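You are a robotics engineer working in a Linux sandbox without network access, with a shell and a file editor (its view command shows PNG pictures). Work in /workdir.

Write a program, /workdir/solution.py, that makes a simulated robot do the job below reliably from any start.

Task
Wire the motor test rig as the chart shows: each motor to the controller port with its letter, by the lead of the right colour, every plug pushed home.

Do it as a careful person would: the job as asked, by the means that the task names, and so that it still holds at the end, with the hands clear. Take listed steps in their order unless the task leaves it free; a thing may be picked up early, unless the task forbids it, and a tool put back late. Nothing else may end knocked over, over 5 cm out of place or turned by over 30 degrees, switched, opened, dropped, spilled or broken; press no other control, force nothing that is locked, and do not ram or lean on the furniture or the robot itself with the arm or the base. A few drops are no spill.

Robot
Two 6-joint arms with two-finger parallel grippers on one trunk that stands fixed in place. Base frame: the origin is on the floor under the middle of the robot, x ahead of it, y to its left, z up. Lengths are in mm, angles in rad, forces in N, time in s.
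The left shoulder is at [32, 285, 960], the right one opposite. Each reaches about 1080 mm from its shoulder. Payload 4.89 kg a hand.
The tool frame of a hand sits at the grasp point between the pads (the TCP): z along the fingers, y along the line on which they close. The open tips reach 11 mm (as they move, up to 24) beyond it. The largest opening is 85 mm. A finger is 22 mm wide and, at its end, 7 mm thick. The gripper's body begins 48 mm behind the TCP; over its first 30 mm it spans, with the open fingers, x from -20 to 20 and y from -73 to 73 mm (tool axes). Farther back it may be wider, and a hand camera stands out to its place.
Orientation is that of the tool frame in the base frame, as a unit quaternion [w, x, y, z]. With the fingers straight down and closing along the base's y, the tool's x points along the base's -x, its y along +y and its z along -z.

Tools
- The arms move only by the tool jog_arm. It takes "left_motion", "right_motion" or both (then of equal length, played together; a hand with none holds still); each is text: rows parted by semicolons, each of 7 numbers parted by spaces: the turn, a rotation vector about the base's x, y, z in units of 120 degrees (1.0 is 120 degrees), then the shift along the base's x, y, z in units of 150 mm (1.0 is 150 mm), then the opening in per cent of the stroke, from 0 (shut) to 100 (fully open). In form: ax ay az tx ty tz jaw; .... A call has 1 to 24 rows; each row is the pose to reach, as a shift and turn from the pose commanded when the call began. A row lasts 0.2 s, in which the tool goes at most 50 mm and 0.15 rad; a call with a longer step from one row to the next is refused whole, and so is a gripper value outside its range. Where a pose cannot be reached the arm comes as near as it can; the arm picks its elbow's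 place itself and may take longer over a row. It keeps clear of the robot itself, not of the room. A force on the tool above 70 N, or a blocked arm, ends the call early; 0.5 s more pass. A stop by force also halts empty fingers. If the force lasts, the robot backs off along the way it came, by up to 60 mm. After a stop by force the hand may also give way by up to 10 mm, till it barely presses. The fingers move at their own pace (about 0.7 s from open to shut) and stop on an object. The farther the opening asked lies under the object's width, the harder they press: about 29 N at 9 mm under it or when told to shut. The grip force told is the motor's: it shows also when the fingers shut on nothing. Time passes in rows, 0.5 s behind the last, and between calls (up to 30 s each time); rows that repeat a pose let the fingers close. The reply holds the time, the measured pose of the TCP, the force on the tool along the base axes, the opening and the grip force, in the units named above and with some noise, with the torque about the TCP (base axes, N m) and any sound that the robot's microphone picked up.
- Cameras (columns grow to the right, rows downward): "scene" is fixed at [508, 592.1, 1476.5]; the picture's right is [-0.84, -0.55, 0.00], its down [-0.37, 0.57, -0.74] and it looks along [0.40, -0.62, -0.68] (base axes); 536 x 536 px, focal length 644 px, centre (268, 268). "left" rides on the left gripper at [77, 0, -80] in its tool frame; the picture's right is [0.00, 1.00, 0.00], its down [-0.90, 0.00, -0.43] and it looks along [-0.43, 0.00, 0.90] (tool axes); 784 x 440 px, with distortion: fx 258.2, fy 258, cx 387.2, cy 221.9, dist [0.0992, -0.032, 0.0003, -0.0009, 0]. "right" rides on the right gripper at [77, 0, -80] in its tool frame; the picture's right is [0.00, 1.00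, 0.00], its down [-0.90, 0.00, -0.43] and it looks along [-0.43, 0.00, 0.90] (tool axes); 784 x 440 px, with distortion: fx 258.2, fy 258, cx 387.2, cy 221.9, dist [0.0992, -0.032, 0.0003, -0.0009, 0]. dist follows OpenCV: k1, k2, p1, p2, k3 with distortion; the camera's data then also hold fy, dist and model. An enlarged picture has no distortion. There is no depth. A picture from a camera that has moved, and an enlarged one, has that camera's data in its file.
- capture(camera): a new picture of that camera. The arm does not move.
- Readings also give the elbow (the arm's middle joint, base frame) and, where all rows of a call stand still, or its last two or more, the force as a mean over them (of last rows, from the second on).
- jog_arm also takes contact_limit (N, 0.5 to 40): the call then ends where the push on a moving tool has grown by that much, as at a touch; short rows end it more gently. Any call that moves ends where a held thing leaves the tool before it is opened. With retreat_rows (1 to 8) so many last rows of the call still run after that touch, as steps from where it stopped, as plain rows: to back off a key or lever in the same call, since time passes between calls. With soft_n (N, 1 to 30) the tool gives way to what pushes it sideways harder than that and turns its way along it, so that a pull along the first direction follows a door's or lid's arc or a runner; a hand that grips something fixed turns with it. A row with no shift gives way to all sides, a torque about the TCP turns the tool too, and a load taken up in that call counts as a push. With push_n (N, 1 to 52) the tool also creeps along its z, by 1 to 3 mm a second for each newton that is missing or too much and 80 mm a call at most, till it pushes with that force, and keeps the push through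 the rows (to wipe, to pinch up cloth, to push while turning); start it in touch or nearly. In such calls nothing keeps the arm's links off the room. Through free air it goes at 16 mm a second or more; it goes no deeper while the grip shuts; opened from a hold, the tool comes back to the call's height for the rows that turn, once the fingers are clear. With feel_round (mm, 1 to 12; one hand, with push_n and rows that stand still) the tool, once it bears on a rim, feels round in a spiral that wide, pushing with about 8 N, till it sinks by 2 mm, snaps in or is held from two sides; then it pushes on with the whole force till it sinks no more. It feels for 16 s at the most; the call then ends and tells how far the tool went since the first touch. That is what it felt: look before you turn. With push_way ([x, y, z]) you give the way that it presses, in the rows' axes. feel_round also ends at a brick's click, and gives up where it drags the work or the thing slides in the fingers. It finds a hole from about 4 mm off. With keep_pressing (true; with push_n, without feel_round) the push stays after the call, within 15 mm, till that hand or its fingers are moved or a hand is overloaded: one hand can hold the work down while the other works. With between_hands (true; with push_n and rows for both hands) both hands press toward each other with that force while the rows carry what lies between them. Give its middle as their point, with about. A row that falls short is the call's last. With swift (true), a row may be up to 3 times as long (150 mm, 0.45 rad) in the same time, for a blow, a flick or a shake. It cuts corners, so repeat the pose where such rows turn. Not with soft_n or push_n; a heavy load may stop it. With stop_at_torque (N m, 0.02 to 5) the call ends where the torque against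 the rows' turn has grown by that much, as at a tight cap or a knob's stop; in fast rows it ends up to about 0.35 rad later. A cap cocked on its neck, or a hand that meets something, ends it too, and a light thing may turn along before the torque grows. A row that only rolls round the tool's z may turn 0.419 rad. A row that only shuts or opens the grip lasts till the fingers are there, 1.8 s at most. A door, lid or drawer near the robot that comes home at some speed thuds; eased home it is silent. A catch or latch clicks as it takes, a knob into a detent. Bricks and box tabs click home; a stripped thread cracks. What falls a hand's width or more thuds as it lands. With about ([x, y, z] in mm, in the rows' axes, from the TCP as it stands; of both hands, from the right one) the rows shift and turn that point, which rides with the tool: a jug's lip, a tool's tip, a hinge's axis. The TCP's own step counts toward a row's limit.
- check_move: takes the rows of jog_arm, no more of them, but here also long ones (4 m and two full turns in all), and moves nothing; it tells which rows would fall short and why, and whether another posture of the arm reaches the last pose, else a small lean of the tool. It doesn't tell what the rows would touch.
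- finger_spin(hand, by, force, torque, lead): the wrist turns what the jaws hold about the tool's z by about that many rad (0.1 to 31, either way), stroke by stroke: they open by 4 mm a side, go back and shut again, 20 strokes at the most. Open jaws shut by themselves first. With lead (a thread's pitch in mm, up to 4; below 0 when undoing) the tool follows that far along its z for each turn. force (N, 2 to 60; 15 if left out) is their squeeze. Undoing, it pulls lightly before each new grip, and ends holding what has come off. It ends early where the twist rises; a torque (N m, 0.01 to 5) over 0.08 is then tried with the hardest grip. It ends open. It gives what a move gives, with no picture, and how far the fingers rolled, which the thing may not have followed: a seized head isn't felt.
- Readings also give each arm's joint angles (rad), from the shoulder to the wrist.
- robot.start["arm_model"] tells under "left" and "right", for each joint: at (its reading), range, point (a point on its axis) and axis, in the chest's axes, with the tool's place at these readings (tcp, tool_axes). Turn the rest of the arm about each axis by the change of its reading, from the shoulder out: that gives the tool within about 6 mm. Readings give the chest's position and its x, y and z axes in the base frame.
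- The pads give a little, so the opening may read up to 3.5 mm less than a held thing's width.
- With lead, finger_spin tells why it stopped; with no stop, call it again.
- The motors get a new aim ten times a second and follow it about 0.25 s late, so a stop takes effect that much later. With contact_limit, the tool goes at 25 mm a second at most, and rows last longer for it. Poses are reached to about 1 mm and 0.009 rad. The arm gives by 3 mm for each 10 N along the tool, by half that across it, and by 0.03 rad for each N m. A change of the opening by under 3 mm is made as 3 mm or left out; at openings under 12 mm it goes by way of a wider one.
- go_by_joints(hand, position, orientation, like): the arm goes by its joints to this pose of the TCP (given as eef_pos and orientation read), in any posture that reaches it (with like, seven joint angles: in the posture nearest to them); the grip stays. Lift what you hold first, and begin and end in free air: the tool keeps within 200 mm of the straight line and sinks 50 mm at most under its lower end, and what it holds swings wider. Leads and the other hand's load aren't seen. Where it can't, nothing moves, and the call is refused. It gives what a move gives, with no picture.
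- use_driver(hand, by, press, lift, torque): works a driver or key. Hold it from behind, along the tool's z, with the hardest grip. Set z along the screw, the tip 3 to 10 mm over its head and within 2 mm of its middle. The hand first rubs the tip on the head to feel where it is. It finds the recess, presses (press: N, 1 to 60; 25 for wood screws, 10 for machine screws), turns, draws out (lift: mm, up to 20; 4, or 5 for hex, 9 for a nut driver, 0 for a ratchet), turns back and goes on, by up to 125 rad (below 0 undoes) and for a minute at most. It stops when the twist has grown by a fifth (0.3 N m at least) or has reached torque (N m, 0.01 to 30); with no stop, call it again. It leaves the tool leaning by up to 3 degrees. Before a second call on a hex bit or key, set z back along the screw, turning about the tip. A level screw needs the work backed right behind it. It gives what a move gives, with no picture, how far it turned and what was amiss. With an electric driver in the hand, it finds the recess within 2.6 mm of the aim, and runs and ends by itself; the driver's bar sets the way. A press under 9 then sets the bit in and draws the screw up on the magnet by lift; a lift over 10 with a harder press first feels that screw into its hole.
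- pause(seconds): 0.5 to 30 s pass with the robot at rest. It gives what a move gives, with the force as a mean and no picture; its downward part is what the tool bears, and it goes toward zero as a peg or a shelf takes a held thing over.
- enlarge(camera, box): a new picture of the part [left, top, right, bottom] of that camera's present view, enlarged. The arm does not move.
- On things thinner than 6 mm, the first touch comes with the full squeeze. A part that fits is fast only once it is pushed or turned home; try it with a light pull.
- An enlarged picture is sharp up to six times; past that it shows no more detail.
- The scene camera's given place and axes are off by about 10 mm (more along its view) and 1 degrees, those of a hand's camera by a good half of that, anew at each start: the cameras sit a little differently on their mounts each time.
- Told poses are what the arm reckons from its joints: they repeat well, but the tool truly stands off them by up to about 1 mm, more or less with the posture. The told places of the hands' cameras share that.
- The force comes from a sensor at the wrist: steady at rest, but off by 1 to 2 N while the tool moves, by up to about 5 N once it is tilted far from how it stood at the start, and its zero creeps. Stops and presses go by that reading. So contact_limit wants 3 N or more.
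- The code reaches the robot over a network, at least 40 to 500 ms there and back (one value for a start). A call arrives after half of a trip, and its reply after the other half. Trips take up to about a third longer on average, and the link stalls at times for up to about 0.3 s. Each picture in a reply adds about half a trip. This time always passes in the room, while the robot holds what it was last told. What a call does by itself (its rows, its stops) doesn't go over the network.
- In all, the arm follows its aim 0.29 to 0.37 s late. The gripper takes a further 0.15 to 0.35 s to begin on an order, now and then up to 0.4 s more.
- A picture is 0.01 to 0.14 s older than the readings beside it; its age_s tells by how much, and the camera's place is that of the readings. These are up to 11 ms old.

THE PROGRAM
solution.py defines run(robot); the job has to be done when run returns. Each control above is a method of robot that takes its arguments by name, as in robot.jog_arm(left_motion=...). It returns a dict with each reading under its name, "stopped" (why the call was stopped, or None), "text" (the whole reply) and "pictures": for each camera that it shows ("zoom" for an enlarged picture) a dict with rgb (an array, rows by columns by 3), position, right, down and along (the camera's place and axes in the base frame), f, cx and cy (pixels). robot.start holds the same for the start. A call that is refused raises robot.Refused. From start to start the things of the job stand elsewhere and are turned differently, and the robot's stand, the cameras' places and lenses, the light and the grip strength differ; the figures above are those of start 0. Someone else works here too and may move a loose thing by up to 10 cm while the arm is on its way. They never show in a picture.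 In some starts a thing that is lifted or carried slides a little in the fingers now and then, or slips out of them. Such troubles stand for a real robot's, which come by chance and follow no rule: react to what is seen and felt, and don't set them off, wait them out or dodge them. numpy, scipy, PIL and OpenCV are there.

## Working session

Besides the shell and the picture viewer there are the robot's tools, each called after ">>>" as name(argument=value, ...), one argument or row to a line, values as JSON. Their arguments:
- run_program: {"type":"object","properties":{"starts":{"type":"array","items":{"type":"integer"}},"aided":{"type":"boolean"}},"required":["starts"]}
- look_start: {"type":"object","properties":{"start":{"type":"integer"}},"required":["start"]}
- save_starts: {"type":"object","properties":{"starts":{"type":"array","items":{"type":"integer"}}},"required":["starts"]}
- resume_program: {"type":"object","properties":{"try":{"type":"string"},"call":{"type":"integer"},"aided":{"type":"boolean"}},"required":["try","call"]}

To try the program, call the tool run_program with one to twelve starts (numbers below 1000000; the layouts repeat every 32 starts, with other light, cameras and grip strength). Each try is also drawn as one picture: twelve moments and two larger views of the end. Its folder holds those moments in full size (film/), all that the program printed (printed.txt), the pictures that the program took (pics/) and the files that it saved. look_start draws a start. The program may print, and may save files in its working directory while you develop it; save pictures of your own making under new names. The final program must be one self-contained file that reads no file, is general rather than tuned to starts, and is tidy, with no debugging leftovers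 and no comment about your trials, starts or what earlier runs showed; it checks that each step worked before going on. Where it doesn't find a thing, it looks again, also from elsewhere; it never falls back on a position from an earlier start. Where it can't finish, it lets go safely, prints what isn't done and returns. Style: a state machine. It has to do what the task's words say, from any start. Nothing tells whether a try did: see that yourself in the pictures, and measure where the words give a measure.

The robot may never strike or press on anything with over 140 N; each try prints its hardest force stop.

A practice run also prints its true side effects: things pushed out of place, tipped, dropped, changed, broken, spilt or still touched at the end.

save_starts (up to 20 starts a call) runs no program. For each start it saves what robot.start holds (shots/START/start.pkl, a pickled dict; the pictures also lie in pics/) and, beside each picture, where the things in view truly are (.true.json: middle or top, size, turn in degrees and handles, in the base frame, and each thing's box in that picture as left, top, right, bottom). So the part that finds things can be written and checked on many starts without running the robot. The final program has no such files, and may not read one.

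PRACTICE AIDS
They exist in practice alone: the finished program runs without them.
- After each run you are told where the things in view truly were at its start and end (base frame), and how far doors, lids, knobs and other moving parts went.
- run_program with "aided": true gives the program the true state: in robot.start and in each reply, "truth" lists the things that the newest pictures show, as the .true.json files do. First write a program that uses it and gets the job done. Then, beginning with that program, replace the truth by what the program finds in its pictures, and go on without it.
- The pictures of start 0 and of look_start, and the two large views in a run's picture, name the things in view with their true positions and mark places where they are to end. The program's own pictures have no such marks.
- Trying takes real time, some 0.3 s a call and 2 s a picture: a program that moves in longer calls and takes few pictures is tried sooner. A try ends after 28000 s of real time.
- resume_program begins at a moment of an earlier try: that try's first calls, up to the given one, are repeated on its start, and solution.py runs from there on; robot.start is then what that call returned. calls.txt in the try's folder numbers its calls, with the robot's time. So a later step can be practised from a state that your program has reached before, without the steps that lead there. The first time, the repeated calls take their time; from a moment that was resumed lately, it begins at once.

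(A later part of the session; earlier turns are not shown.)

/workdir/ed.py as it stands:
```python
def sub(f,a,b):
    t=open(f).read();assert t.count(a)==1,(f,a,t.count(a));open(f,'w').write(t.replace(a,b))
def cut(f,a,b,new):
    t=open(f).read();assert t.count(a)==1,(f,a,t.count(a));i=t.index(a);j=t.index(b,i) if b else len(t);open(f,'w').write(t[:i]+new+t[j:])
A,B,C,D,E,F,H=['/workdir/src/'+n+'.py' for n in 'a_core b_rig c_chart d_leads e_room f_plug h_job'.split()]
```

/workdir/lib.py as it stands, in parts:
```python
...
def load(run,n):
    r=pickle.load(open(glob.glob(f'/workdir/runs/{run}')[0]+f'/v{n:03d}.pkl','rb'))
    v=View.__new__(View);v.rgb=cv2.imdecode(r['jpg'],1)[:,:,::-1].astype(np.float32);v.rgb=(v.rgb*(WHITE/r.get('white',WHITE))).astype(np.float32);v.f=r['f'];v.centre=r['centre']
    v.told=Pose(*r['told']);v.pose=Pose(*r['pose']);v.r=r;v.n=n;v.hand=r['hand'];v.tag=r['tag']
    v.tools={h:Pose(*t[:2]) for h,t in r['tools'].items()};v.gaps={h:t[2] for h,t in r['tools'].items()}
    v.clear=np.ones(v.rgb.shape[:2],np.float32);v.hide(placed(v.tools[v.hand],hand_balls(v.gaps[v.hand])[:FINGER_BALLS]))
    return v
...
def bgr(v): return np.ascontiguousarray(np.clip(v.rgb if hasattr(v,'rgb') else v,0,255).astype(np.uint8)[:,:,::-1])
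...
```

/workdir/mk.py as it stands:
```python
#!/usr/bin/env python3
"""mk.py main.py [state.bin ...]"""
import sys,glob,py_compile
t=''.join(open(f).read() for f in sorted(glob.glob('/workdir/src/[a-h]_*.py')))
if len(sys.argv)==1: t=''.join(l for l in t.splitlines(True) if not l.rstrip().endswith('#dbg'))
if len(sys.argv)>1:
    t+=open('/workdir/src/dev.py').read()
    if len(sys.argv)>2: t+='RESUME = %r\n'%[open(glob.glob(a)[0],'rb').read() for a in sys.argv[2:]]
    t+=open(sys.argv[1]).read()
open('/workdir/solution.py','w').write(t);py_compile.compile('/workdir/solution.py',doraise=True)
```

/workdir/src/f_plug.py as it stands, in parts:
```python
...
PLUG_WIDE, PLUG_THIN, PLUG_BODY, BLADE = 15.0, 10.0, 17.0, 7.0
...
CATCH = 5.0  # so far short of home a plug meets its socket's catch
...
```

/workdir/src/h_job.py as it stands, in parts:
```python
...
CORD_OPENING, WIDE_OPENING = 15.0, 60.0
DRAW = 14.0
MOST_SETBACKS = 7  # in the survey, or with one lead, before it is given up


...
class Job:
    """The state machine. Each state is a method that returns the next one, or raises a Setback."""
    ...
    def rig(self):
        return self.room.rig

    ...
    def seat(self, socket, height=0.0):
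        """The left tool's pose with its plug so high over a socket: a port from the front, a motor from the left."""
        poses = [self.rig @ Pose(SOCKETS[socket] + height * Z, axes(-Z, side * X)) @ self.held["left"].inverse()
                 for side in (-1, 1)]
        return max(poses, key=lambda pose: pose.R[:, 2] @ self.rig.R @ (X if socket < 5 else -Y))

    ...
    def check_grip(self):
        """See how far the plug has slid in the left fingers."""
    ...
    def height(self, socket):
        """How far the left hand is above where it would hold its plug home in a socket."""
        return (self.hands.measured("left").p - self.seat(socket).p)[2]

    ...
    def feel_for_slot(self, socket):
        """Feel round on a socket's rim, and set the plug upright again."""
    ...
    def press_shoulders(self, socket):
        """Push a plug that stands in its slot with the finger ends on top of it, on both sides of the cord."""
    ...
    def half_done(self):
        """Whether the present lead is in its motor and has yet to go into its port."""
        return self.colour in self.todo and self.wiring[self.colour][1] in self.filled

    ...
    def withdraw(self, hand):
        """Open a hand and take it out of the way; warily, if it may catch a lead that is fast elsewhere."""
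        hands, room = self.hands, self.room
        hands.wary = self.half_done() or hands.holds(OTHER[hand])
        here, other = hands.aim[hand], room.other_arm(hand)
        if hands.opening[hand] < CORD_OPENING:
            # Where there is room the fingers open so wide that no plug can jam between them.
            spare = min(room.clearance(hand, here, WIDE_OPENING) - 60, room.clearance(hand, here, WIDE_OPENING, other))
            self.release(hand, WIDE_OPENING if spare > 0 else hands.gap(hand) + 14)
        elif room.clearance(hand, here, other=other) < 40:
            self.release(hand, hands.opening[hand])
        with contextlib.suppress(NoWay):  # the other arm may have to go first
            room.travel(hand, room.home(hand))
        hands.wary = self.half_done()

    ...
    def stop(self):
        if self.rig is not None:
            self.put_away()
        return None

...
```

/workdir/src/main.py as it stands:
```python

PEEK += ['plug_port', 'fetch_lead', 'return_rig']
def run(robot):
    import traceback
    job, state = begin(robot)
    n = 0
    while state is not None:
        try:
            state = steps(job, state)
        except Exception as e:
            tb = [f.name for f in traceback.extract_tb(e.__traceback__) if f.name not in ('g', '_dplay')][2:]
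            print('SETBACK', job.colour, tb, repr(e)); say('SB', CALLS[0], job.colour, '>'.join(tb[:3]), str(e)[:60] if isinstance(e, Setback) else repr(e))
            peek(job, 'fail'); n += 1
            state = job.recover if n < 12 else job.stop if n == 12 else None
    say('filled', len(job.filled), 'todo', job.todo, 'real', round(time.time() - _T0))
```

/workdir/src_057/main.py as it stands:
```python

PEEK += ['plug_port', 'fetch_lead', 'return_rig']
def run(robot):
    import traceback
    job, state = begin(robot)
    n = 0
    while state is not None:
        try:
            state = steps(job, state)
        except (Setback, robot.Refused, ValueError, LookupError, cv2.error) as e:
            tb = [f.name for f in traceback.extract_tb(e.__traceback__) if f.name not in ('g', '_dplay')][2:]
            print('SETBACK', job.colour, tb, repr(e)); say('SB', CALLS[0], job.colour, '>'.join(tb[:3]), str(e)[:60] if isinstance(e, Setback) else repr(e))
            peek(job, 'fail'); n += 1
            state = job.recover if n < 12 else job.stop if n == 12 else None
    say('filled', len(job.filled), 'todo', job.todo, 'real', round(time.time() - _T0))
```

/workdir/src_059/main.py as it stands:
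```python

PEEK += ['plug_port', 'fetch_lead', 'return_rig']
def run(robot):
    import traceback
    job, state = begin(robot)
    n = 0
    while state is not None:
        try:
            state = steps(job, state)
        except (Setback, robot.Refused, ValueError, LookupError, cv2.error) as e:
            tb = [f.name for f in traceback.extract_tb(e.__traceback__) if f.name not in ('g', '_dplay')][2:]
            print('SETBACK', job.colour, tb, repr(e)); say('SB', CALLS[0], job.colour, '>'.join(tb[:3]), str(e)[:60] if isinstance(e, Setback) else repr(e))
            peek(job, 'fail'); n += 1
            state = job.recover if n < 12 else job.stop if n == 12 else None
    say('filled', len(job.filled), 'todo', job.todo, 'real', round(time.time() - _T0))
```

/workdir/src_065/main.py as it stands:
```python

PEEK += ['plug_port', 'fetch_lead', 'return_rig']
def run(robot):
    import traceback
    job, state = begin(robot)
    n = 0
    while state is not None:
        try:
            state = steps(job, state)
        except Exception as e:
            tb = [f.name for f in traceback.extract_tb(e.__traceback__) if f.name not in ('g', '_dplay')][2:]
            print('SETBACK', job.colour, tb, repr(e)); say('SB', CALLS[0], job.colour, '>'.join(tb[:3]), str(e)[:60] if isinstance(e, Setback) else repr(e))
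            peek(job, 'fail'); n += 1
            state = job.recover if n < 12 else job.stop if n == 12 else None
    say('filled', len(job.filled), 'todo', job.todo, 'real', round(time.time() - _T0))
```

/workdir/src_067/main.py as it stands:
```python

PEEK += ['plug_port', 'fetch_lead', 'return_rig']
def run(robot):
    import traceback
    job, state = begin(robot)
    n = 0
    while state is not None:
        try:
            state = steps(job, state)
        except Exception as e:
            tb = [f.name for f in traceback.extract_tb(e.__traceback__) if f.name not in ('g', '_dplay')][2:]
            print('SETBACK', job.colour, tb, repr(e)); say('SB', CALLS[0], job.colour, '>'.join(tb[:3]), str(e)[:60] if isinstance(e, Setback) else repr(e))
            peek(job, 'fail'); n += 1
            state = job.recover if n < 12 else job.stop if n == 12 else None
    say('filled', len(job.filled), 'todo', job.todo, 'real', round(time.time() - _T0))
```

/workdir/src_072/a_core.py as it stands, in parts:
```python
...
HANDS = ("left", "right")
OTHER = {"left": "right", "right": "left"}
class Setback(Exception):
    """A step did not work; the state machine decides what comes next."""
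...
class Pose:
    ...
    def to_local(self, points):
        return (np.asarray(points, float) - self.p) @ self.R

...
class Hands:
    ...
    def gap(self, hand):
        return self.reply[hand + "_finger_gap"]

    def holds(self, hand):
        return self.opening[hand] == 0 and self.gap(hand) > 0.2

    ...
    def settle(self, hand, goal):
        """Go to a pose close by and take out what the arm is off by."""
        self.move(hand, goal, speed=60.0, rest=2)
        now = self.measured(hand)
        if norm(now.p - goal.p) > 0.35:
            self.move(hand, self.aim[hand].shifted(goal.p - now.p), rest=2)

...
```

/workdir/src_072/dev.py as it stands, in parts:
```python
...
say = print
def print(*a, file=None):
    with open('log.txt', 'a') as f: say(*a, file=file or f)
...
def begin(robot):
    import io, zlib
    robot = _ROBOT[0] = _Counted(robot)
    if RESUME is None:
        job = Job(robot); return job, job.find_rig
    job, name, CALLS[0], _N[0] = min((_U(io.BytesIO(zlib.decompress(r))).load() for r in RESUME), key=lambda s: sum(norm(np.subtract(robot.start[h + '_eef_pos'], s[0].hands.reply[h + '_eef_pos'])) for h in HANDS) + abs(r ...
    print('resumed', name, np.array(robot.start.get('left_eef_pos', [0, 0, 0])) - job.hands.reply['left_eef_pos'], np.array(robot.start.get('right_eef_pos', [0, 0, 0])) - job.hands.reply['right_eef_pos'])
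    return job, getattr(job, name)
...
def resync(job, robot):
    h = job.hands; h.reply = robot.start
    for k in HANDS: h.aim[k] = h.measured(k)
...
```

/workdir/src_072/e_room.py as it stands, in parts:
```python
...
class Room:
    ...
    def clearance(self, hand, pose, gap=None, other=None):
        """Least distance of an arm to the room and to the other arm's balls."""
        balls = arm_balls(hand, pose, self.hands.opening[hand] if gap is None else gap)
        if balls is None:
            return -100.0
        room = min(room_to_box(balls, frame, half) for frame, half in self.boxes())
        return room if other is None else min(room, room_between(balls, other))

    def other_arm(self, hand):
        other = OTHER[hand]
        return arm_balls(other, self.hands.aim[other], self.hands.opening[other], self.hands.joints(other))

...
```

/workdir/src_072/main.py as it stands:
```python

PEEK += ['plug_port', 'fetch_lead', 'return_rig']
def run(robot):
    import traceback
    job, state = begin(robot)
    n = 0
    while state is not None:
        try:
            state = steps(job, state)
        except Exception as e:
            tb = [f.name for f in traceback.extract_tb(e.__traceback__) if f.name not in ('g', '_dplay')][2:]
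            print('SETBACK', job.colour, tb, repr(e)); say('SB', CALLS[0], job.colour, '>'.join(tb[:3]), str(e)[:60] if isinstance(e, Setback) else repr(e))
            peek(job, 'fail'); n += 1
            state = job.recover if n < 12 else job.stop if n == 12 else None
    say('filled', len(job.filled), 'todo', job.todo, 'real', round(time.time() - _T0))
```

View /workdir/runs/073_start200/film.png

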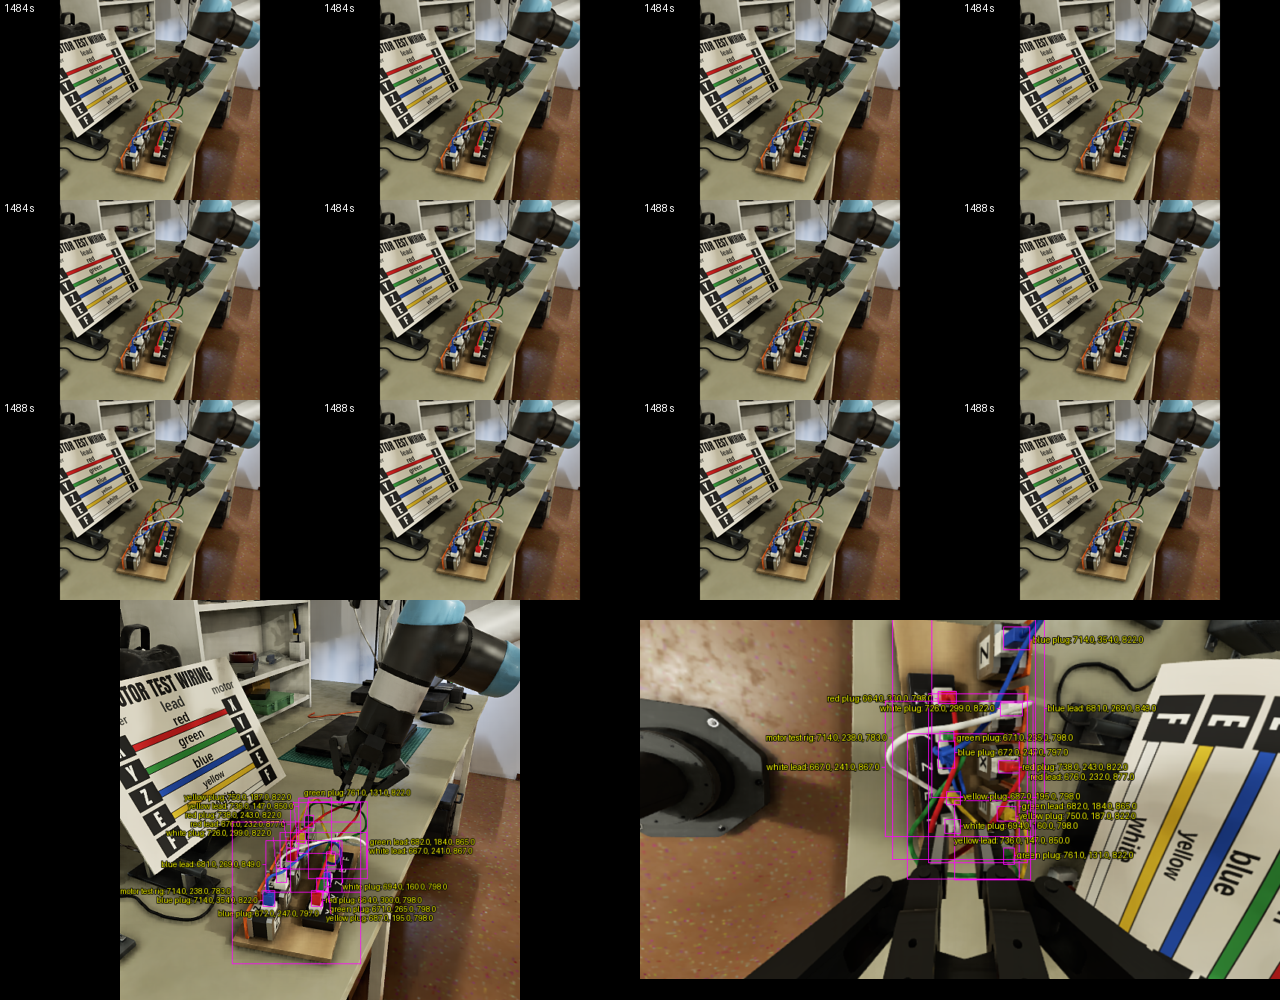

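```bash
cd /workdir && cat runs/073_start200/moves.txt | cut -c1-330; tail -50 runs/068_start200/printed.txt | uniq -c | cut -c1-200
```

```text
#523 1486.6 rt9 go<move<travel<withdraw right 14 [ 480.6 -300.  1040. ] [648.4 190.6 939.4] F [ 0.6  4.3 -2.7] gap 16.1 {'contact_limit': 8.0} stopped in row 2 (right hand): the force on the tool changed by as much as was asked; the commanded pose now lies on the row's line, as far along as the tool got ["stopped in row 2 (right
#524 1487.7 rt13 go<move<travel<withdraw right 2 [650.2 197.  936.8] [649.  196.6 938.4] F [-0.2  1.2 -0.6] gap 16.1   
      1 plug_port: the blue plug did not snap home
      1 offer_loose: the blue lead is caught on something
      2 take_second: could not find the blue plug
      2 find_loose: could not find a loose blue plug
      1 offer_loose: the arms have no pose for this step
      1 inspect: there is no free way
     27 stop: there is no free way
      1 Not done: the blue lead is not in its port.
```

```bash
cd /workdir && cat > e73.py <<'E'
from ed import *
sub(H,'''        hands.wary = self.half_done() or hands.holds(OTHER[hand])
        here, other = hands.aim[hand], room.other_arm(hand)
''','''        here, other = hands.aim[hand], room.other_arm(hand)
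        among_leads = bool(self.filled) and all(np.abs(self.rig.to_local(here.p)) < WIRING_REACH)
        hands.wary = among_leads or self.half_done() or hands.holds(OTHER[hand])
''')
sub(H,'''        elif room.clearance(hand, here, other=other) < 40:
''','''        elif among_leads or room.clearance(hand, here, other=other) < 40:
''')
sub(H,'''DRAW = 14.0
''','''DRAW = 14.0
WIRING_REACH = (180, 220, 240)  # how far plugged leads may arch out, in the rig's frame
''')
E
python3 e73.py && cat > src/t80.py <<'E'
def run(robot):
    job, state = begin(robot); resync(job, robot); h = job.hands
    job.todo = []
    for i in range(3):
        try:
            job.stop(); break
        except Setback as e: say(e)
    for k in HANDS: say(k, job.rig.to_local(h.aim[k].p), h.gap(k))
E
./mk.py src/t80.py 'runs/072_start200/state_*_stop.bin' && echo ok
```

```text
ok
```

>>> resume_program(
  try="068_start200",
  call=652,
)

```text
start 200: the program ran to its end; ended at 1518 s after 6 calls; force stops 0; side effects: none; picture: runs/074_start200/film.png
truly, at the start (base frame, mm): red lead middle [787.0, 115.0, 752.0]; red plug middle [875.0, 143.0, 755.0], turned 39.0 degrees; red plug middle [879.0, 110.0, 755.0], turned 11.0 degrees; green lead middle [752.0, -4.0, 752.0]; green plug middle [838.0, 32.0, 755.0], turned 5.0 degrees; green plug middle [845.0, -2.0, 755.0], turned 18.0 degrees; blue lead middle [850.0, -64.0, 752.0]; blue plug middle [942.0, -77.0, 755.0], turned -18.0 degrees; blue plug middle [931.0, -109.0, 755.0], turned -15.0 degrees; yellow lead middle [787.0, -125.0, 752.0]; yellow plug middle [876.0, -154.0, 755.0], turned -25.0 degrees; yellow plug middle [860.0, -184.0, 755.0], turned -30.0 degrees; white lead middle [820.0,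 -222.0, 752.0]; white plug middle [913.0, -219.0, 755.0], turned -15.0 degrees; white plug middle [908.0, -252.0, 755.0], turned -2.0 degrees; motor test rig middle [715.0, 235.0, 784.0], turned -80.0 degrees
truly, at the end (base frame, mm): red lead middle [678.0, 236.0, 876.0]; red plug middle [739.0, 244.0, 822.0], turned 99.0 degrees; red plug middle [666.0, 302.0, 798.0], turned 102.0 degrees; green lead middle [682.0, 185.0, 864.0]; green plug middle [673.0, 267.0, 798.0], turned -78.0 degrees; green plug middle [762.0, 132.0, 822.0], turned -81.0 degrees; blue lead middle [683.0, 271.0, 849.0]; blue plug middle [717.0, 356.0, 822.0], turned 101.0 degrees; blue plug middle [674.0, 249.0, 797.0], turned 59.0 degrees; yellow lead middle [736.0, 148.0, 850.0]; yellow plug middle [751.0, 188.0, 822.0], turned 104.0 degrees; yellow plug middle [688.0, 197.0, 798.0], turned -80.0 degrees; white lead middle [668.0, 243.0, 867.0]; white plug middle [728.0, 300.0, 822.0], turned 104.0 degrees; white plug middle [694.0, 162.0, 798.0], turned 103.0 degrees; motor test rig middle [716.0, 239.0, 783.0], turned -79.0 degrees
left [-164.27  203.08  290.  ] 45.2
right [-297.84 -484.06  290.  ] 16.4
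```

```bash
cd /workdir && cat > src/t81.py <<'E'
_seen = set()
_press = Job.press
def press(self, socket, *forces, **o):
    if forces[0] == 15 and socket % 3 == 0 and socket not in _seen:
        _seen.add(socket); forces = (3,)
    return _press(self, socket, *forces, **o)
Job.press = press
def push_home(self, socket):
    self.check_grip()
    self.hands.settle("left", self.seat(socket, BLADE + 3))
    for attempt in range(4):
        if attempt: self.feel_for_slot(socket)
        if socket in self.filled or self.press(socket, 12): break
        if self.height(socket) < CATCH + 0.3 * attempt:
            if not self.press(socket, 1): self.press_shoulders(socket)
            break
    if not self.press(socket, 1): raise Setback("no snap")
Job.push_home = push_home
E
cat src/main.py >> src/t81.py; ./mk.py src/t81.py && echo ok
```

```text
ok
```

>>> run_program(
  starts=[168,153,200],
)

```text
start 168: the program ran to its end; ended at 1487 s after 736 calls; force stops 0; side effects: none; picture: runs/075_start168/film.png
truly, at the start (base frame, mm): red lead middle [787.0, 115.0, 752.0]; red plug middle [875.0, 143.0, 755.0], turned 39.0 degrees; red plug middle [879.0, 110.0, 755.0], turned 11.0 degrees; green lead middle [752.0, -4.0, 752.0]; green plug middle [838.0, 32.0, 755.0], turned 5.0 degrees; green plug middle [845.0, -2.0, 755.0], turned 18.0 degrees; blue lead middle [850.0, -64.0, 752.0]; blue plug middle [942.0, -77.0, 755.0], turned -18.0 degrees; blue plug middle [931.0, -109.0, 755.0], turned -15.0 degrees; yellow lead middle [787.0, -125.0, 752.0]; yellow plug middle [876.0, -154.0, 755.0], turned -25.0 degrees; yellow plug middle [860.0, -184.0, 755.0], turned -30.0 degrees; white lead middle [820.0, -222.0, 752.0]; white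 plug middle [913.0, -219.0, 755.0], turned -15.0 degrees; white plug middle [908.0, -252.0, 755.0], turned -2.0 degrees; motor test rig middle [715.0, 235.0, 784.0], turned -80.0 degrees
truly, at the end (base frame, mm): red lead middle [696.0, 231.0, 869.0]; red plug middle [736.0, 244.0, 822.0], turned 97.0 degrees; red plug middle [665.0, 306.0, 799.0], turned -83.0 degrees; green lead middle [693.0, 202.0, 883.0]; green plug middle [671.0, 271.0, 798.0], turned -84.0 degrees; green plug middle [751.0, 131.0, 822.0], turned -83.0 degrees; blue lead middle [690.0, 291.0, 894.0]; blue plug middle [720.0, 356.0, 822.0], turned 99.0 degrees; blue plug middle [675.0, 235.0, 798.0], turned 99.0 degrees; yellow lead middle [704.0, 157.0, 884.0]; yellow plug middle [743.0, 187.0, 822.0], turned 96.0 degrees; yellow plug middle [680.0, 199.0, 799.0], turned 98.0 degrees; white lead middle [682.0, 235.0, 888.0]; white plug middle [727.0, 300.0, 822.0], turned 99.0 degrees; white plug middle [685.0, 164.0, 798.0], turned 98.0 degrees; motor test rig middle [711.0, 240.0, 783.0], turned -82.0 degrees
SB 134 green plug_motor>push_home>press_shoulders the green plug is too stiff
SB 317 yellow plug_port>push_home>press_shoulders the yellow plug is too stiff
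SB 445 red plug_port>push_home>press_shoulders the red plug is too stiff
SB 547 white plug_motor>push_home>press_shoulders the white plug is too stiff
SB 550 white recover the white plug is stuck
filled 10 todo [] real 2971

start 153: the program ran to its end; ended at 1365 s after 674 calls; force stops 0; side effects: none; picture: runs/075_start153/film.png
truly, at the start (base frame, mm): red lead middle [854.0, 98.0, 752.0]; red plug middle [947.0, 99.0, 755.0], turned -8.0 degrees; red plug middle [941.0, 66.0, 755.0], turned 5.0 degrees; green lead middle [729.0, -33.0, 752.0]; green plug middle [796.0, 32.0, 755.0], turned 24.0 degrees; green plug middle [815.0, 3.0, 755.0], turned 41.0 degrees; blue lead middle [797.0, -78.0, 752.0]; blue plug middle [876.0, -34.0, 755.0], turned 30.0 degrees; blue plug middle [890.0, -65.0, 755.0], turned 19.0 degrees; yellow lead middle [726.0, -129.0, 754.0]; yellow plug middle [816.0, -103.0, 755.0], turned -46.0 degrees; yellow plug middle [816.0, -120.0, 755.0], turned -164.0 degrees; white lead middle [782.0, -170.0, 752.0]; white plug middle [875.0, -164.0, 755.0], turned -136.0 degrees; white plug middle [873.0, -197.0, 755.0], turned -5.0 degrees
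truly, at the end (base frame, mm): red lead middle [767.0, 311.0, 838.0]; red plug middle [809.0, 312.0, 822.0], turned 80.0 degrees; red plug middle [760.0, 392.0, 799.0], turned -99.0 degrees; green lead middle [740.0, 253.0, 827.0]; green plug middle [755.0, 356.0, 798.0], turned -98.0 degrees; green plug middle [792.0, 200.0, 823.0], turned -98.0 degrees; blue lead middle [782.0, 373.0, 893.0]; blue plug middle [825.0, 425.0, 822.0], turned 82.0 degrees; blue plug middle [750.0, 321.0, 798.0], turned 83.0 degrees; yellow lead middle [671.0, 250.0, 658.0]; yellow plug middle [676.0, 247.0, 489.0], turned -106.0 degrees; yellow plug middle [724.0, 239.0, 799.0], turned -107.0 degrees; white lead middle [758.0, 320.0, 889.0]; white plug middle [817.0, 369.0, 822.0], turned 84.0 degrees; white plug middle [740.0, 250.0, 798.0], turned 83.0 degrees; motor test rig middle [785.0, 316.0, 783.0], turned -98.0 degrees
SB 217 yellow plug_port>push_home>press_shoulders the yellow plug is too stiff
SB 240 yellow plug_port>push_home>press_shoulders the yellow plug is too stiff
SB 263 yellow plug_port>push_home>press_shoulders the yellow plug is too stiff
SB 269 yellow recover>withdraw>travel a move ended early: stopped in row 6 (left hand): the force 
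SB 293 yellow offer_loose the yellow lead is caught on something
SB 299 yellow offer_loose the yellow lead is caught on something
SB 305 yellow offer_loose the yellow lead is caught on something
SB 486 white plug_motor>push_home>press_shoulders the white plug is too stiff
filled 8 todo [] real 3033

start 200: the program ran to its end; ended at 1281 s after 659 calls; force stops 0; side effects: none; picture: runs/075_start200/film.png
truly, at the start (base frame, mm): red lead middle [787.0, 115.0, 752.0]; red plug middle [875.0, 143.0, 755.0], turned 39.0 degrees; red plug middle [879.0, 110.0, 755.0], turned 11.0 degrees; green lead middle [752.0, -4.0, 752.0]; green plug middle [838.0, 32.0, 755.0], turned 5.0 degrees; green plug middle [845.0, -2.0, 755.0], turned 18.0 degrees; blue lead middle [850.0, -64.0, 752.0]; blue plug middle [942.0, -77.0, 755.0], turned -18.0 degrees; blue plug middle [931.0, -109.0, 755.0], turned -15.0 degrees; yellow lead middle [787.0, -125.0, 752.0]; yellow plug middle [876.0, -154.0, 755.0], turned -25.0 degrees; yellow plug middle [860.0, -184.0, 755.0], turned -30.0 degrees; white lead middle [820.0, -222.0, 752.0]; white plug middle [913.0, -219.0, 755.0], turned -15.0 degrees; white plug middle [908.0, -252.0, 755.0], turned -2.0 degrees; motor test rig middle [715.0, 235.0, 784.0], turned -80.0 degrees
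truly, at the end (base frame, mm): red lead middle [694.0, 237.0, 875.0]; red plug middle [745.0, 245.0, 822.0], turned 98.0 degrees; red plug middle [673.0, 305.0, 798.0], turned 100.0 degrees; green lead middle [693.0, 183.0, 876.0]; green plug middle [680.0, 270.0, 799.0], turned -80.0 degrees; green plug middle [764.0, 133.0, 823.0], turned -82.0 degrees; blue lead middle [690.0, 286.0, 891.0]; blue plug middle [726.0, 357.0, 822.0], turned 100.0 degrees; blue plug middle [685.0, 235.0, 798.0], turned 100.0 degrees; yellow lead middle [738.0, 148.0, 849.0]; yellow plug middle [755.0, 189.0, 823.0], turned 102.0 degrees; yellow plug middle [692.0, 199.0, 798.0], turned -82.0 degrees; white lead middle [689.0, 250.0, 876.0]; white plug middle [736.0, 301.0, 822.0], turned 100.0 degrees; white plug middle [698.0, 164.0, 798.0], turned 100.0 degrees; motor test rig middle [721.0, 241.0, 783.0], turned -80.0 degrees
truly, parts that move: laptop lid turns from 0 (shut) to 115 (open) degrees: -0 at the start, -0 to -0 on the way, -0 at the end
SB 133 green plug_motor>push_home>press_shoulders the green plug is too stiff
SB 137 green recover the green plug is stuck
SB 140 green recover the green plug is stuck
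SB 303 yellow plug_port>push_home>press_shoulders the yellow plug is too stiff
SB 424 red plug_port>push_home>press_shoulders the red plug is too stiff
filled 10 todo [] real 2746
```

```bash
cd /workdir; cat > k52.py <<'E'
import glob,re,sys
for f in sorted(glob.glob('runs/%s*/log.txt'%sys.argv[1])):
    seq=[];st=None
    def out():
        if seq: print(f.split('/')[1],st,' '.join(seq))
    for l in open(f):
        if l.startswith('-- '):
            out(); seq=[];w=l.split();st=w[1][5:]+' '+w[2]+' '+w[4]
        m=re.match(r'pushed (\d+) (\{.*?\}) \[(.*?)\] \[(.*?)\] (.*)',l)
        if m:
            p=[float(x) for x in m[3].split()]
            seq.append(f"{m[1]}{'f' if 'feel' in m[2] else ''}:{p[2]:.1f}"+(f"({p[0]:.1f},{p[1]:.1f})" if int(m[1])>=15 else '')+('*' if 'snap' in m[5] else ''))
        if l.startswith('slide'): seq.append('s%.1f'%float(l.split()[1]))
    out()
E
python3 k52.py 075 | cut -c1-260
```

```text
075_start153 motor green 67 s0.3 12:1.4* 1:1.2
075_start153 port green 91 s0.1 12:6.4 3:6.4 10f:4.1 12:4.1 1:4.1 15:16.9(-1.8,-0.5) 28:12.9(-1.6,-0.0)* 1:13.4
075_start153 motor yellow 168 s0.9 12:2.0 1:2.1 15:13.5(0.5,0.0)* 1:13.8
075_start153 port yellow 196 s1.2 12:6.6 3:6.6 10f:5.1 12:5.1 1:5.1 3:18.3 1:19.3
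075_start153 port yellow 221 s2.8 12:4.9 1:6.1 15:8.3(-0.1,0.2) 28:7.3(1.3,0.4) 38:-1.8(1.3,1.1) 46:-8.3(2.2,0.7) 1:-8.4
075_start153 port yellow 244 s-2.5 12:4.0 1:5.0 15:8.2(-0.0,-0.3) 28:-5.5(0.5,-0.1) 1:-4.1
075_start153 motor red 371 s1.0 12:5.3 3:5.3 10f:5.2 12:5.0 1:4.9 15:17.4(-0.4,0.8) 28:13.6(-0.0,1.0)* 1:14.2
075_start153 port red 407 s0.4 12:5.9 3:5.9 10f:1.5* 1:1.4
075_start153 motor white 466 s0.3 12:7.2 3:6.7 10f:5.3 12:5.2 1:5.2 3:20.1 1:20.2
075_start153 motor white 504 s2.5 12:5.5 3:5.5 10f:4.9 12:4.6 1:4.7 15:17.6(0.1,0.4) 28:13.5(0.3,1.4)* 1:12.6
075_start153 port white 538 s0.3 12:7.2 3:7.1 10f:5.9 12:5.8 3:5.8 10f:4.8 12:4.9 1:5.0 15:17.1(0.0,-0.4) 28:12.5(-0.0,-0.0)* 1:13.2
075_start153 motor blue 609 s0.5 12:3.1 1:2.9 15:14.6(-0.0,0.1)* 1:14.8
075_start153 port blue 637 s1.4 12:5.5 3:5.6 10f:2.8 12:2.7 1:2.8 15:14.6(0.9,0.9) 28:11.3(1.9,0.2)* 1:10.9
075_start168 motor green 114 s0.4 12:6.0 3:5.9 10f:4.8 12:4.1 1:4.1 3:18.9 1:19.3
075_start168 motor green 154 s1.0 12:6.3 3:6.4 10f:5.2 12:4.0 1:4.0 15:12.3(-0.3,-0.2)* 1:12.8
075_start168 port green 185 s-0.4 12:5.3 3:5.3 10f:4.0 12:4.0 1:4.0 15:14.8(-0.1,-0.0) 28:12.4(0.3,-0.3)* 1:13.2
075_start168 motor yellow 261 s-0.2 12:5.7 3:5.7 10f:2.4 12:1.9 1:1.8 15:16.7(-0.6,0.0) 28:16.4(-0.3,-0.1) 38:14.1(-3.0,-0.2)* 1:15.1
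075_start168 port yellow 296 s0.3 12:6.0 3:5.9 10f:3.6 12:3.5 1:3.5 3:18.9 1:19.1
075_start168 port yellow 321 s2.1 12:5.8 3:5.7 10f:3.5 12:3.9 1:3.9 15:11.8(1.0,-0.7)* 1:12.1
075_start168 motor red 394 s0.4 12:5.7 3:5.8 10f:3.5 12:3.5 1:3.5 15:17.7(0.4,0.4) 28:13.9(2.0,0.7)* 1:14.3
075_start168 port red 428 s-0.3 12:4.7 1:4.7 3:18.3 1:18.5
075_start168 port red 449 s0.9 12:6.1 3:6.1 10f:1.1* 1:1.1
075_start168 motor white 527 s0.9 12:6.2 3:6.2 10f:4.0 12:3.8 1:3.8 3:19.2 1:19.5
075_start168 motor white 569 s0.8 12:7.1 3:7.2 10f:6.3 12:4.3 1:4.3 15:15.8(-0.5,0.3) 28:12.4(-0.6,0.3)* 1:12.8
075_start168 port white 603 s1.0 12:6.4 3:6.4 10f:4.4 12:4.5 1:4.5 15:15.6(-2.6,0.8) 28:12.2(-2.2,0.5)* 1:12.6
075_start168 motor blue 676 s0.1 12:5.5 3:5.5 10f:3.6 12:3.4 1:3.4 15:14.7(0.7,0.4) 28:12.8(1.1,0.5)* 1:13.5
075_start168 port blue 710 s1.2 12:4.9 1:4.9 15:12.3(0.7,-0.3)* 1:12.6
075_start200 motor green 117 s0.3 12:2.9 1:2.3 3:18.5 1:18.7
075_start200 motor green 159 s2.0 12:2.0 1:1.1* 1:1.1
075_start200 port green 184 s0.2 12:5.7 3:5.9 10f:0.8* 1:0.8
075_start200 motor yellow 254 s0.5 12:7.4 3:7.3 10f:4.0 12:2.2 1:1.9* 1:1.9
075_start200 port yellow 282 s0.5 12:6.3 3:6.3 10f:4.0 12:3.8 1:3.9 3:18.2 1:18.6
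075_start200 port yellow 307 s1.4 12:6.2 3:6.2 10f:3.4 12:3.5 1:3.5 15:15.9(0.1,0.2) 28:11.6(-0.3,0.4)* 1:12.1
075_start200 motor red 374 s-0.2 12:2.8 1:1.7 15:14.5(0.4,-0.1)* 1:15.4
075_start200 port red 403 s0.4 12:6.0 3:6.0 10f:4.1 12:4.0 1:4.0 3:19.3 1:19.8
075_start200 port red 428 s1.0 12:6.5 3:6.4 10f:4.1 12:4.3 1:4.4 15:15.9(-0.3,0.1) 28:11.9(-0.6,0.6)* 1:12.8
075_start200 motor white 504 s0.6 12:7.5 3:7.6 10f:4.1 12:1.3* 1:1.0
075_start200 port white 531 s1.4 12:6.7 3:6.8 10f:0.4* 1:0.4
075_start200 motor blue 596 s0.1 12:4.2 1:4.2 15:19.4(0.5,0.3) 28:15.0(0.8,0.7)* 1:15.6
075_start200 port blue 626 s1.3 12:6.1 3:6.0 10f:4.5 12:4.5 1:4.4 15:16.2(0.7,-0.3) 28:14.9(1.0,-0.4) 38:14.0(2.0,-0.5) 46:11.2(5.3,0.3)* 1:12.8
```

```bash
cd /workdir && grep -n "^-- \|SETBACK" runs/075_start153/log.txt | sed -n 18,48p | cut -c1-170; awk '{n=substr($1,2)+0} n>=205 && n<=243' runs/075_start153/moves.txt | cut -c1-215; ls runs/075_start153/peek*
```

```text
48:-- pick_cord yellow call 118 pic 31 t 226.7
50:-- dip_end yellow call 125 pic 32 t 237.1
51:-- lift_lead yellow call 129 pic 32 t 245.8
52:-- unhook yellow call 130 pic 32 t 248.5
53:-- take_first yellow call 139 pic 36 t 262.2
58:-- let_hang yellow call 151 pic 39 t 281.9
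59:-- pinch_second yellow call 155 pic 39 t 290.5
64:-- plug_motor yellow call 168 pic 42 t 317.2
71:-- take_second yellow call 185 pic 44 t 353.8
76:-- plug_port yellow call 196 pic 47 t 373.4
86:SETBACK yellow ['plug_port', 'push_home', 'press_shoulders'] Setback('the yellow plug is too stiff')
87:-- recover yellow call 218 pic 49 t 408.7
88:-- plug_port yellow call 221 pic 49 t 412.7
98:SETBACK yellow ['plug_port', 'push_home', 'press_shoulders'] Setback('the yellow plug is too stiff')
99:-- recover yellow call 241 pic 51 t 443.6
100:-- plug_port yellow call 244 pic 51 t 447.6
108:SETBACK yellow ['plug_port', 'push_home', 'press_shoulders'] Setback('the yellow plug is too stiff')
109:-- recover yellow call 264 pic 53 t 481.6
110:SETBACK yellow ['recover', 'withdraw', 'travel', 'move', 'go'] Setback("a move ended early: stopped in row 6 (left hand): the force on the tool changed by as much as 
111:-- recover yellow call 270 pic 53 t 498.6
112:-- find_loose yellow call 275 pic 53 t 503.9
119:-- offer_loose yellow call 291 pic 59 t 581.9
120:SETBACK yellow ['offer_loose'] Setback('the yellow lead is caught on something')
121:-- recover yellow call 294 pic 59 t 588.1
122:-- offer_loose yellow call 297 pic 59 t 591.3
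123:SETBACK yellow ['offer_loose'] Setback('the yellow lead is caught on something')
124:-- recover yellow call 300 pic 59 t 593.6
125:-- offer_loose yellow call 303 pic 59 t 596.9
126:SETBACK yellow ['offer_loose'] Setback('the yellow lead is caught on something')
127:-- recover yellow call 306 pic 59 t 599.2
128:-- give_up yellow call 307 pic 59 t 600.5
#205 385.6 rt750 press<press<feel_for_slot<push_home left 3 [778.5 277.2 828.9] [778.7 277.2 828.9] F [ 2.6 -1.5  3.4] gap 9.9 {'push_n': 3, 'push_way': [0, 0, -1]}  
#206 391.8 rt767 press<press<feel_for_slot<push_home left 3 [778.7 277.2 828.9] [779.5 277.1 827.5] F [ 1.3 -1.2  6.1] gap 9.9 {'push_n': 10, 'push_way': [0, 0, -1], 'feel_round': 5} stopped in row 3 (left hand): it
#207 393.1 rt770 go<move<feel_for_slot<push_home left 3 [779.2 277.  827.9] [779.2 277.1 827.4] F [ 1.6 -1.7  3.3] gap 9.9   
#208 394.5 rt773 press<press<push_home<plug_port left 3 [779.2 277.  827.9] [779.  277.1 827.3] F [-1.6 -1.8 12.8] gap 9.9 {'push_n': 12, 'push_way': [0, 0, -1]}  
#209 395.9 rt775 press<press<push_home<plug_port left 3 [779.  277.1 827.3] [779.3 277.1 827.4] F [ 2.  -1.7  3.5] gap 9.9 {'push_n': 1, 'push_way': [0, 0, -1]}  
#210 397.7 rt779 jaws<press_shoulders<push_home<plug_port left 3 [779.3 277.1 827.4] [779.7 277.1 828.2] F [ 2.3 -1.4  2.8] gap 14.8   
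#211 399.2 rt783 go<move<press_shoulders<push_home left 4 [778.6 277.  840.3] [778.8 277.  841.3] F [ 2.5 -1.5  2.1] gap 14.8   
#212 401.0 rt787 jaws<press_shoulders<push_home<plug_port left 3 [778.6 277.  840.3] [778.8 277.  841.4] F [ 2.6 -1.7  2.5] gap 3.6   
#213 402.4 rt791 press<press<press_shoulders<push_home left 3 [778.6 277.  840.3] [778.7 277.2 840.6] F [ 2.1 -1.6  3.6] gap 3.6 {'push_n': 3, 'push_way': [0, 0, -1]}  
#214 403.8 rt795 press<press<press_shoulders<push_home left 3 [778.7 277.2 840.6] [778.7 277.1 841.6] F [ 2.5 -1.4  1.8] gap 3.6 {'push_n': 1, 'push_way': [0, 0, -1]}  
#215 405.5 rt800 jaws<press_shoulders<push_home<plug_port left 3 [778.7 277.1 841.6] [778.7 277.1 841.7] F [ 2.1 -1.3  2.2] gap 17.6   
#216 406.9 rt803 feel<press_shoulders<push_home<plug_port left 3 [778.6 277.  827.3] [778.7 277.1 827.8] F [ 2.2 -1.3  3.3] gap 17.6 {'contact_limit': 4.0}  
#217 408.7 rt808 jaws<press_shoulders<push_home<plug_port left 3 [778.6 277.  827.3] [778.7 277.1 827.8] F [ 2.4 -1.5  3.3] gap 9.9   
#220 410.9 rt816 go<move<travel<withdraw right 1 [ 587.6 -300.  1038.8] [ 587.9 -300.2 1039. ] F [-0.8  1.1  1.4] gap 28.4   
#221 412.7 rt821 feel<recover<steps<run left 5 [778.7 277.1 849.8] [778.6 277.2 849.3] F [ 2.  -1.3  2.1] gap 9.9 {'contact_limit': 10.0}  
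#222 416.7 rt834 go<move<plug_port<steps left 7 [719.2 257.3 882.3] [719.  257.4 882.2] F [ 1.8 -0.8  1.2] gap 9.9 {'contact_limit': 8.0}  
#224 420.1 rt846 go<move<plug_port<steps left 5 [753.7 276.6 840.3] [753.7 276.8 839.9] F [ 2.2 -1.4  2.6] gap 9.9 {'contact_limit': 8.0}  
#225 422.1 rt853 go<move<plug_port<steps left 5 [778.7 277.2 837.3] [779.  277.2 837.2] F [ 1.9 -1.1  2.9] gap 9.9 {'contact_limit': 8.0}  
#227 423.9 rt859 go<move<settle<push_home left 3 [778.7 277.2 835.1] [778.8 277.3 835. ] F [ 2.  -1.4  2.9] gap 9.9   
#228 425.2 rt864 press<press<push_home<plug_port left 3 [778.7 277.2 835.1] [778.9 276.8 830. ] F [ 2.3 -2.5  6.1] gap 9.9 {'push_n': 12, 'push_way': [0, 0, -1]}  
#229 426.6 rt869 press<press<push_home<plug_port left 3 [778.9 276.8 830. ] [779.1 276.8 831.2] F [ 2.4 -1.3  3.1] gap 9.9 {'push_n': 1, 'push_way': [0, 0, -1]}  
#230 428.1 rt874 jaws<press_shoulders<push_home<plug_port left 3 [779.1 276.8 831.2] [779.1 276.8 831.2] F [ 2.1 -1.2  3.1] gap 14.8   
#231 429.5 rt879 go<move<press_shoulders<push_home left 3 [778.7 277.2 840.3] [778.8 277.9 840.1] F [ 2.2 -1.1  2.3] gap 14.8   
#232 431.3 rt884 jaws<press_shoulders<push_home<plug_port left 3 [778.7 277.2 840.3] [777.8 277.4 840.2] F [ 2.6 -1.2  2.3] gap 9.9   
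#233 432.6 rt889 press<press<press_shoulders<push_home left 3 [778.7 277.2 840.3] [778.5 277.5 833.4] F [ 3.1 -1.1  6.7] gap 9.9 {'push_n': 15, 'push_way': [0, 0, -1]}  
#234 434.0 rt893 press<press<press_shoulders<push_home left 3 [778.5 277.5 833.4] [779.4 277.7 832.2] F [ 3.6 -0.5 24.1] gap 9.9 {'push_n': 28, 'push_way': [0, 0, -1]}  
#235 436.0 rt900 press<press<press_shoulders<push_home left 3 [779.4 277.7 832.2] [779.4 278.4 823.1] F [ 2.2  1.2 25.7] gap 9.7 {'push_n': 38, 'push_way': [0, 0, -1]}  
#236 437.4 rt904 press<press<press_shoulders<push_home left 3 [779.4 278.4 823.1] [779.8 278.1 816.4] F [ 4.7  1.1 36.9] gap 9.7 {'push_n': 46, 'push_way': [0, 0, -1]}  
#237 438.8 rt908 press<press<press_shoulders<push_home left 3 [779.8 278.1 816.4] [778.2 277.6 816.7] F [ 3.  -1.2  3.4] gap 9.7 {'push_n': 1, 'push_way': [0, 0, -1]}  
#238 440.5 rt912 jaws<press_shoulders<push_home<plug_port left 3 [778.2 277.6 816.7] [778.1 277.6 816.7] F [ 2.7 -1.4  2.7] gap 18.3   
#239 441.9 rt918 feel<press_shoulders<push_home<plug_port left 3 [778.7 277.2 830.1] [779.2 277.  829.7] F [ 2.5 -1.8  2.4] gap 18.3 {'contact_limit': 4.0}  
#240 443.6 rt923 jaws<press_shoulders<push_home<plug_port left 3 [778.7 277.2 830.1] [779.3 276.9 829.8] F [ 2.3 -1.5  2.6] gap 9.7   
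#243 445.9 rt930 go<move<travel<withdraw right 1 [ 587.8 -300.  1038.8] [ 587.7 -300.3 1039. ] F [-0.9  2.   1.4] gap 28.4   
runs/075_start153/peek_116_plug_port.jpg
runs/075_start153/peek_127_dip.jpg
runs/075_start153/peek_129_dip.jpg
runs/075_start153/peek_218_fail.jpg
runs/075_start153/peek_241_fail.jpg
runs/075_start153/peek_264_fail.jpg
runs/075_start153/peek_270_fail.jpg
runs/075_start153/peek_294_fail.jpg
runs/075_start153/peek_300_fail.jpg
runs/075_start153/peek_306_fail.jpg
runs/075_start153/peek_423_plug_port.jpg
runs/075_start153/peek_487_fail.jpg
runs/075_start153/peek_570_plug_port.jpg
runs/075_start153/peek_667_plug_port.jpg
```

```bash
cd /workdir && cat > k53.py <<'E'
exec(open('lib.py').read())
ims=[]
for n in range(47,53):
    v=load('075_start153',n); im=bgr(v); cv2.putText(im,f'{n} {v.tag}',(5,25),0,.8,(0,255,255),2); ims.append(cv2.resize(im,(600,337)))
cv2.imwrite('v/a.jpg',np.vstack([np.hstack(ims[i:i+2]) for i in (0,2,4)]))
E
python3 k53.py
```

```text
(no output)
```

View /workdir/v/a.jpg

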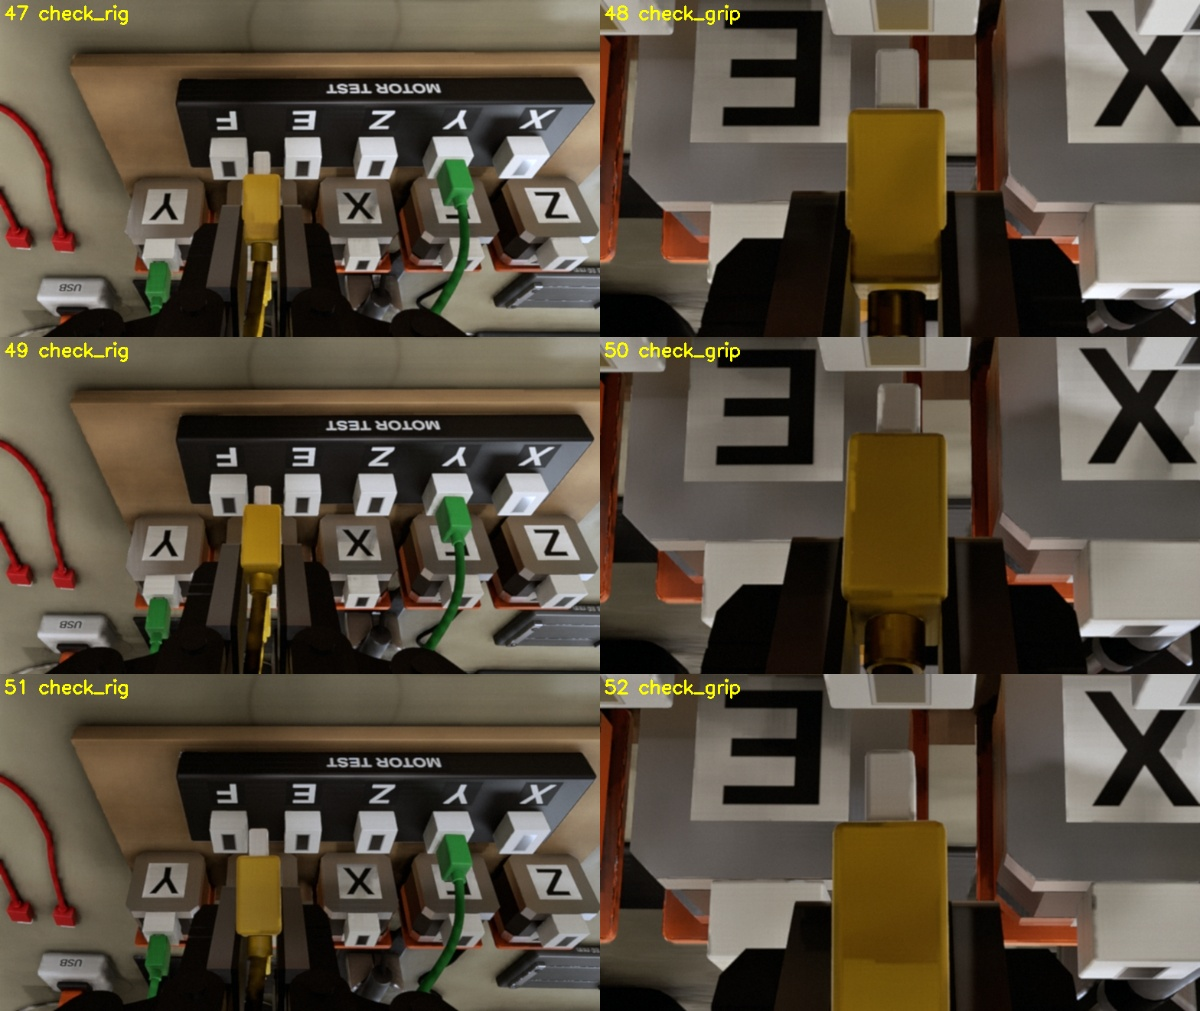

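```bash
cd /workdir && awk 'length>120 && !/#dbg$/' src/[a-h]_*.py; ./mk.py && wc -l solution.py && grep -n "dbg\|peek\|tru(\|desc(\|said(\|open(\|pickle\|truth\|print(" solution.py; diff solution_068.py solution.py; python3 -m pyflakes solution.py 2>&1 | head; ls runs | sed 's/.*_start//' | sort -n | uniq | awk '$1>=150' | tr '\n' ' '
```

```text
2211 solution.py
2191:            print("Not done: the rig and the chart could not be read.")
2195:                    print(f"Not done: the {colour} lead is not in its {name}.")
2205:            print(f"{state.__name__}: {trouble}")
1054a1055
> CATCH = 5.0  # so far short of home a plug meets its socket's catch
1295a1297
> WIRING_REACH = (180, 220, 240)  # how far plugged leads may arch out, in the rig's frame
1903,1907c1905,1916
<         hands = self.hands
<         hands.jaws("left", hands.gap("left") + 8)
<         hands.move("left", self.seat(socket, PLUG_BODY + 4), speed=40.0)
<         hands.jaws("left", 6.0)
<         self.press(socket, 15, 28, 38, 46)
---
>         hands, seat, width = self.hands, self.seat(socket, CATCH), PLUG_THIN if socket < 5 else PLUG_WIDE
>         corner = self.held["left"].to_local([11, 0, TIP])[2]
>         hands.jaws("left", width + 5)
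>         hands.move("left", seat.shifted((PLUG_BODY + corner + 1.5) * Z), speed=40.0, rest=1)
>         hands.jaws("left", 4.0)
>         if self.press(socket, 15, 28, 38, 46, 52) or self.press(socket, 1):
>             return
>         # The plug is taken back into the fingers for another try.
>         hands.jaws("left", width + 8)
>         if hands.feel("left", seat) or abs(hands.jaws("left", 0.0) - width) > 3.5:
>             hands.jaws("left", width + 8)
>         raise Setback(f"the {self.colour} plug is too stiff")
1918,1919c1927,1928
<             if self.height(socket) < BLADE - 2:
<                 if not (self.press(socket, 30, 38) or self.press(socket, 1)):
---
>             if self.height(socket) < CATCH + 0.3 * attempt:
>                 if not (self.press(socket, 30, 38, 46) or self.press(socket, 1)):
2131d2139
<         hands.wary = self.half_done() or hands.holds(OTHER[hand])
2132a2141,2142
>         among_leads = bool(self.filled) and all(np.abs(self.rig.to_local(here.p)) < WIRING_REACH)
>         hands.wary = among_leads or self.half_done() or hands.holds(OTHER[hand])
2137c2147
<         elif room.clearance(hand, here, other=other) < 40:
---
>         elif among_leads or room.clearance(hand, here, other=other) < 40:
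2139c2149,2150
<         room.travel(hand, room.home(hand))
---
>         with contextlib.suppress(NoWay):  # the other arm may have to go first
>             room.travel(hand, room.home(hand))
2162a2174,2175
>         if norm(hands.aim["left"].p - self.room.home("left").p) > 30:
>             self.withdraw("left")
python3.13: No module named pyflakes
150 151 152 153 154 155 156 157 158 159 160 161 162 163 164 165 166 167 168 169 170 171 172 173 174 175 192 197 200 207 
```

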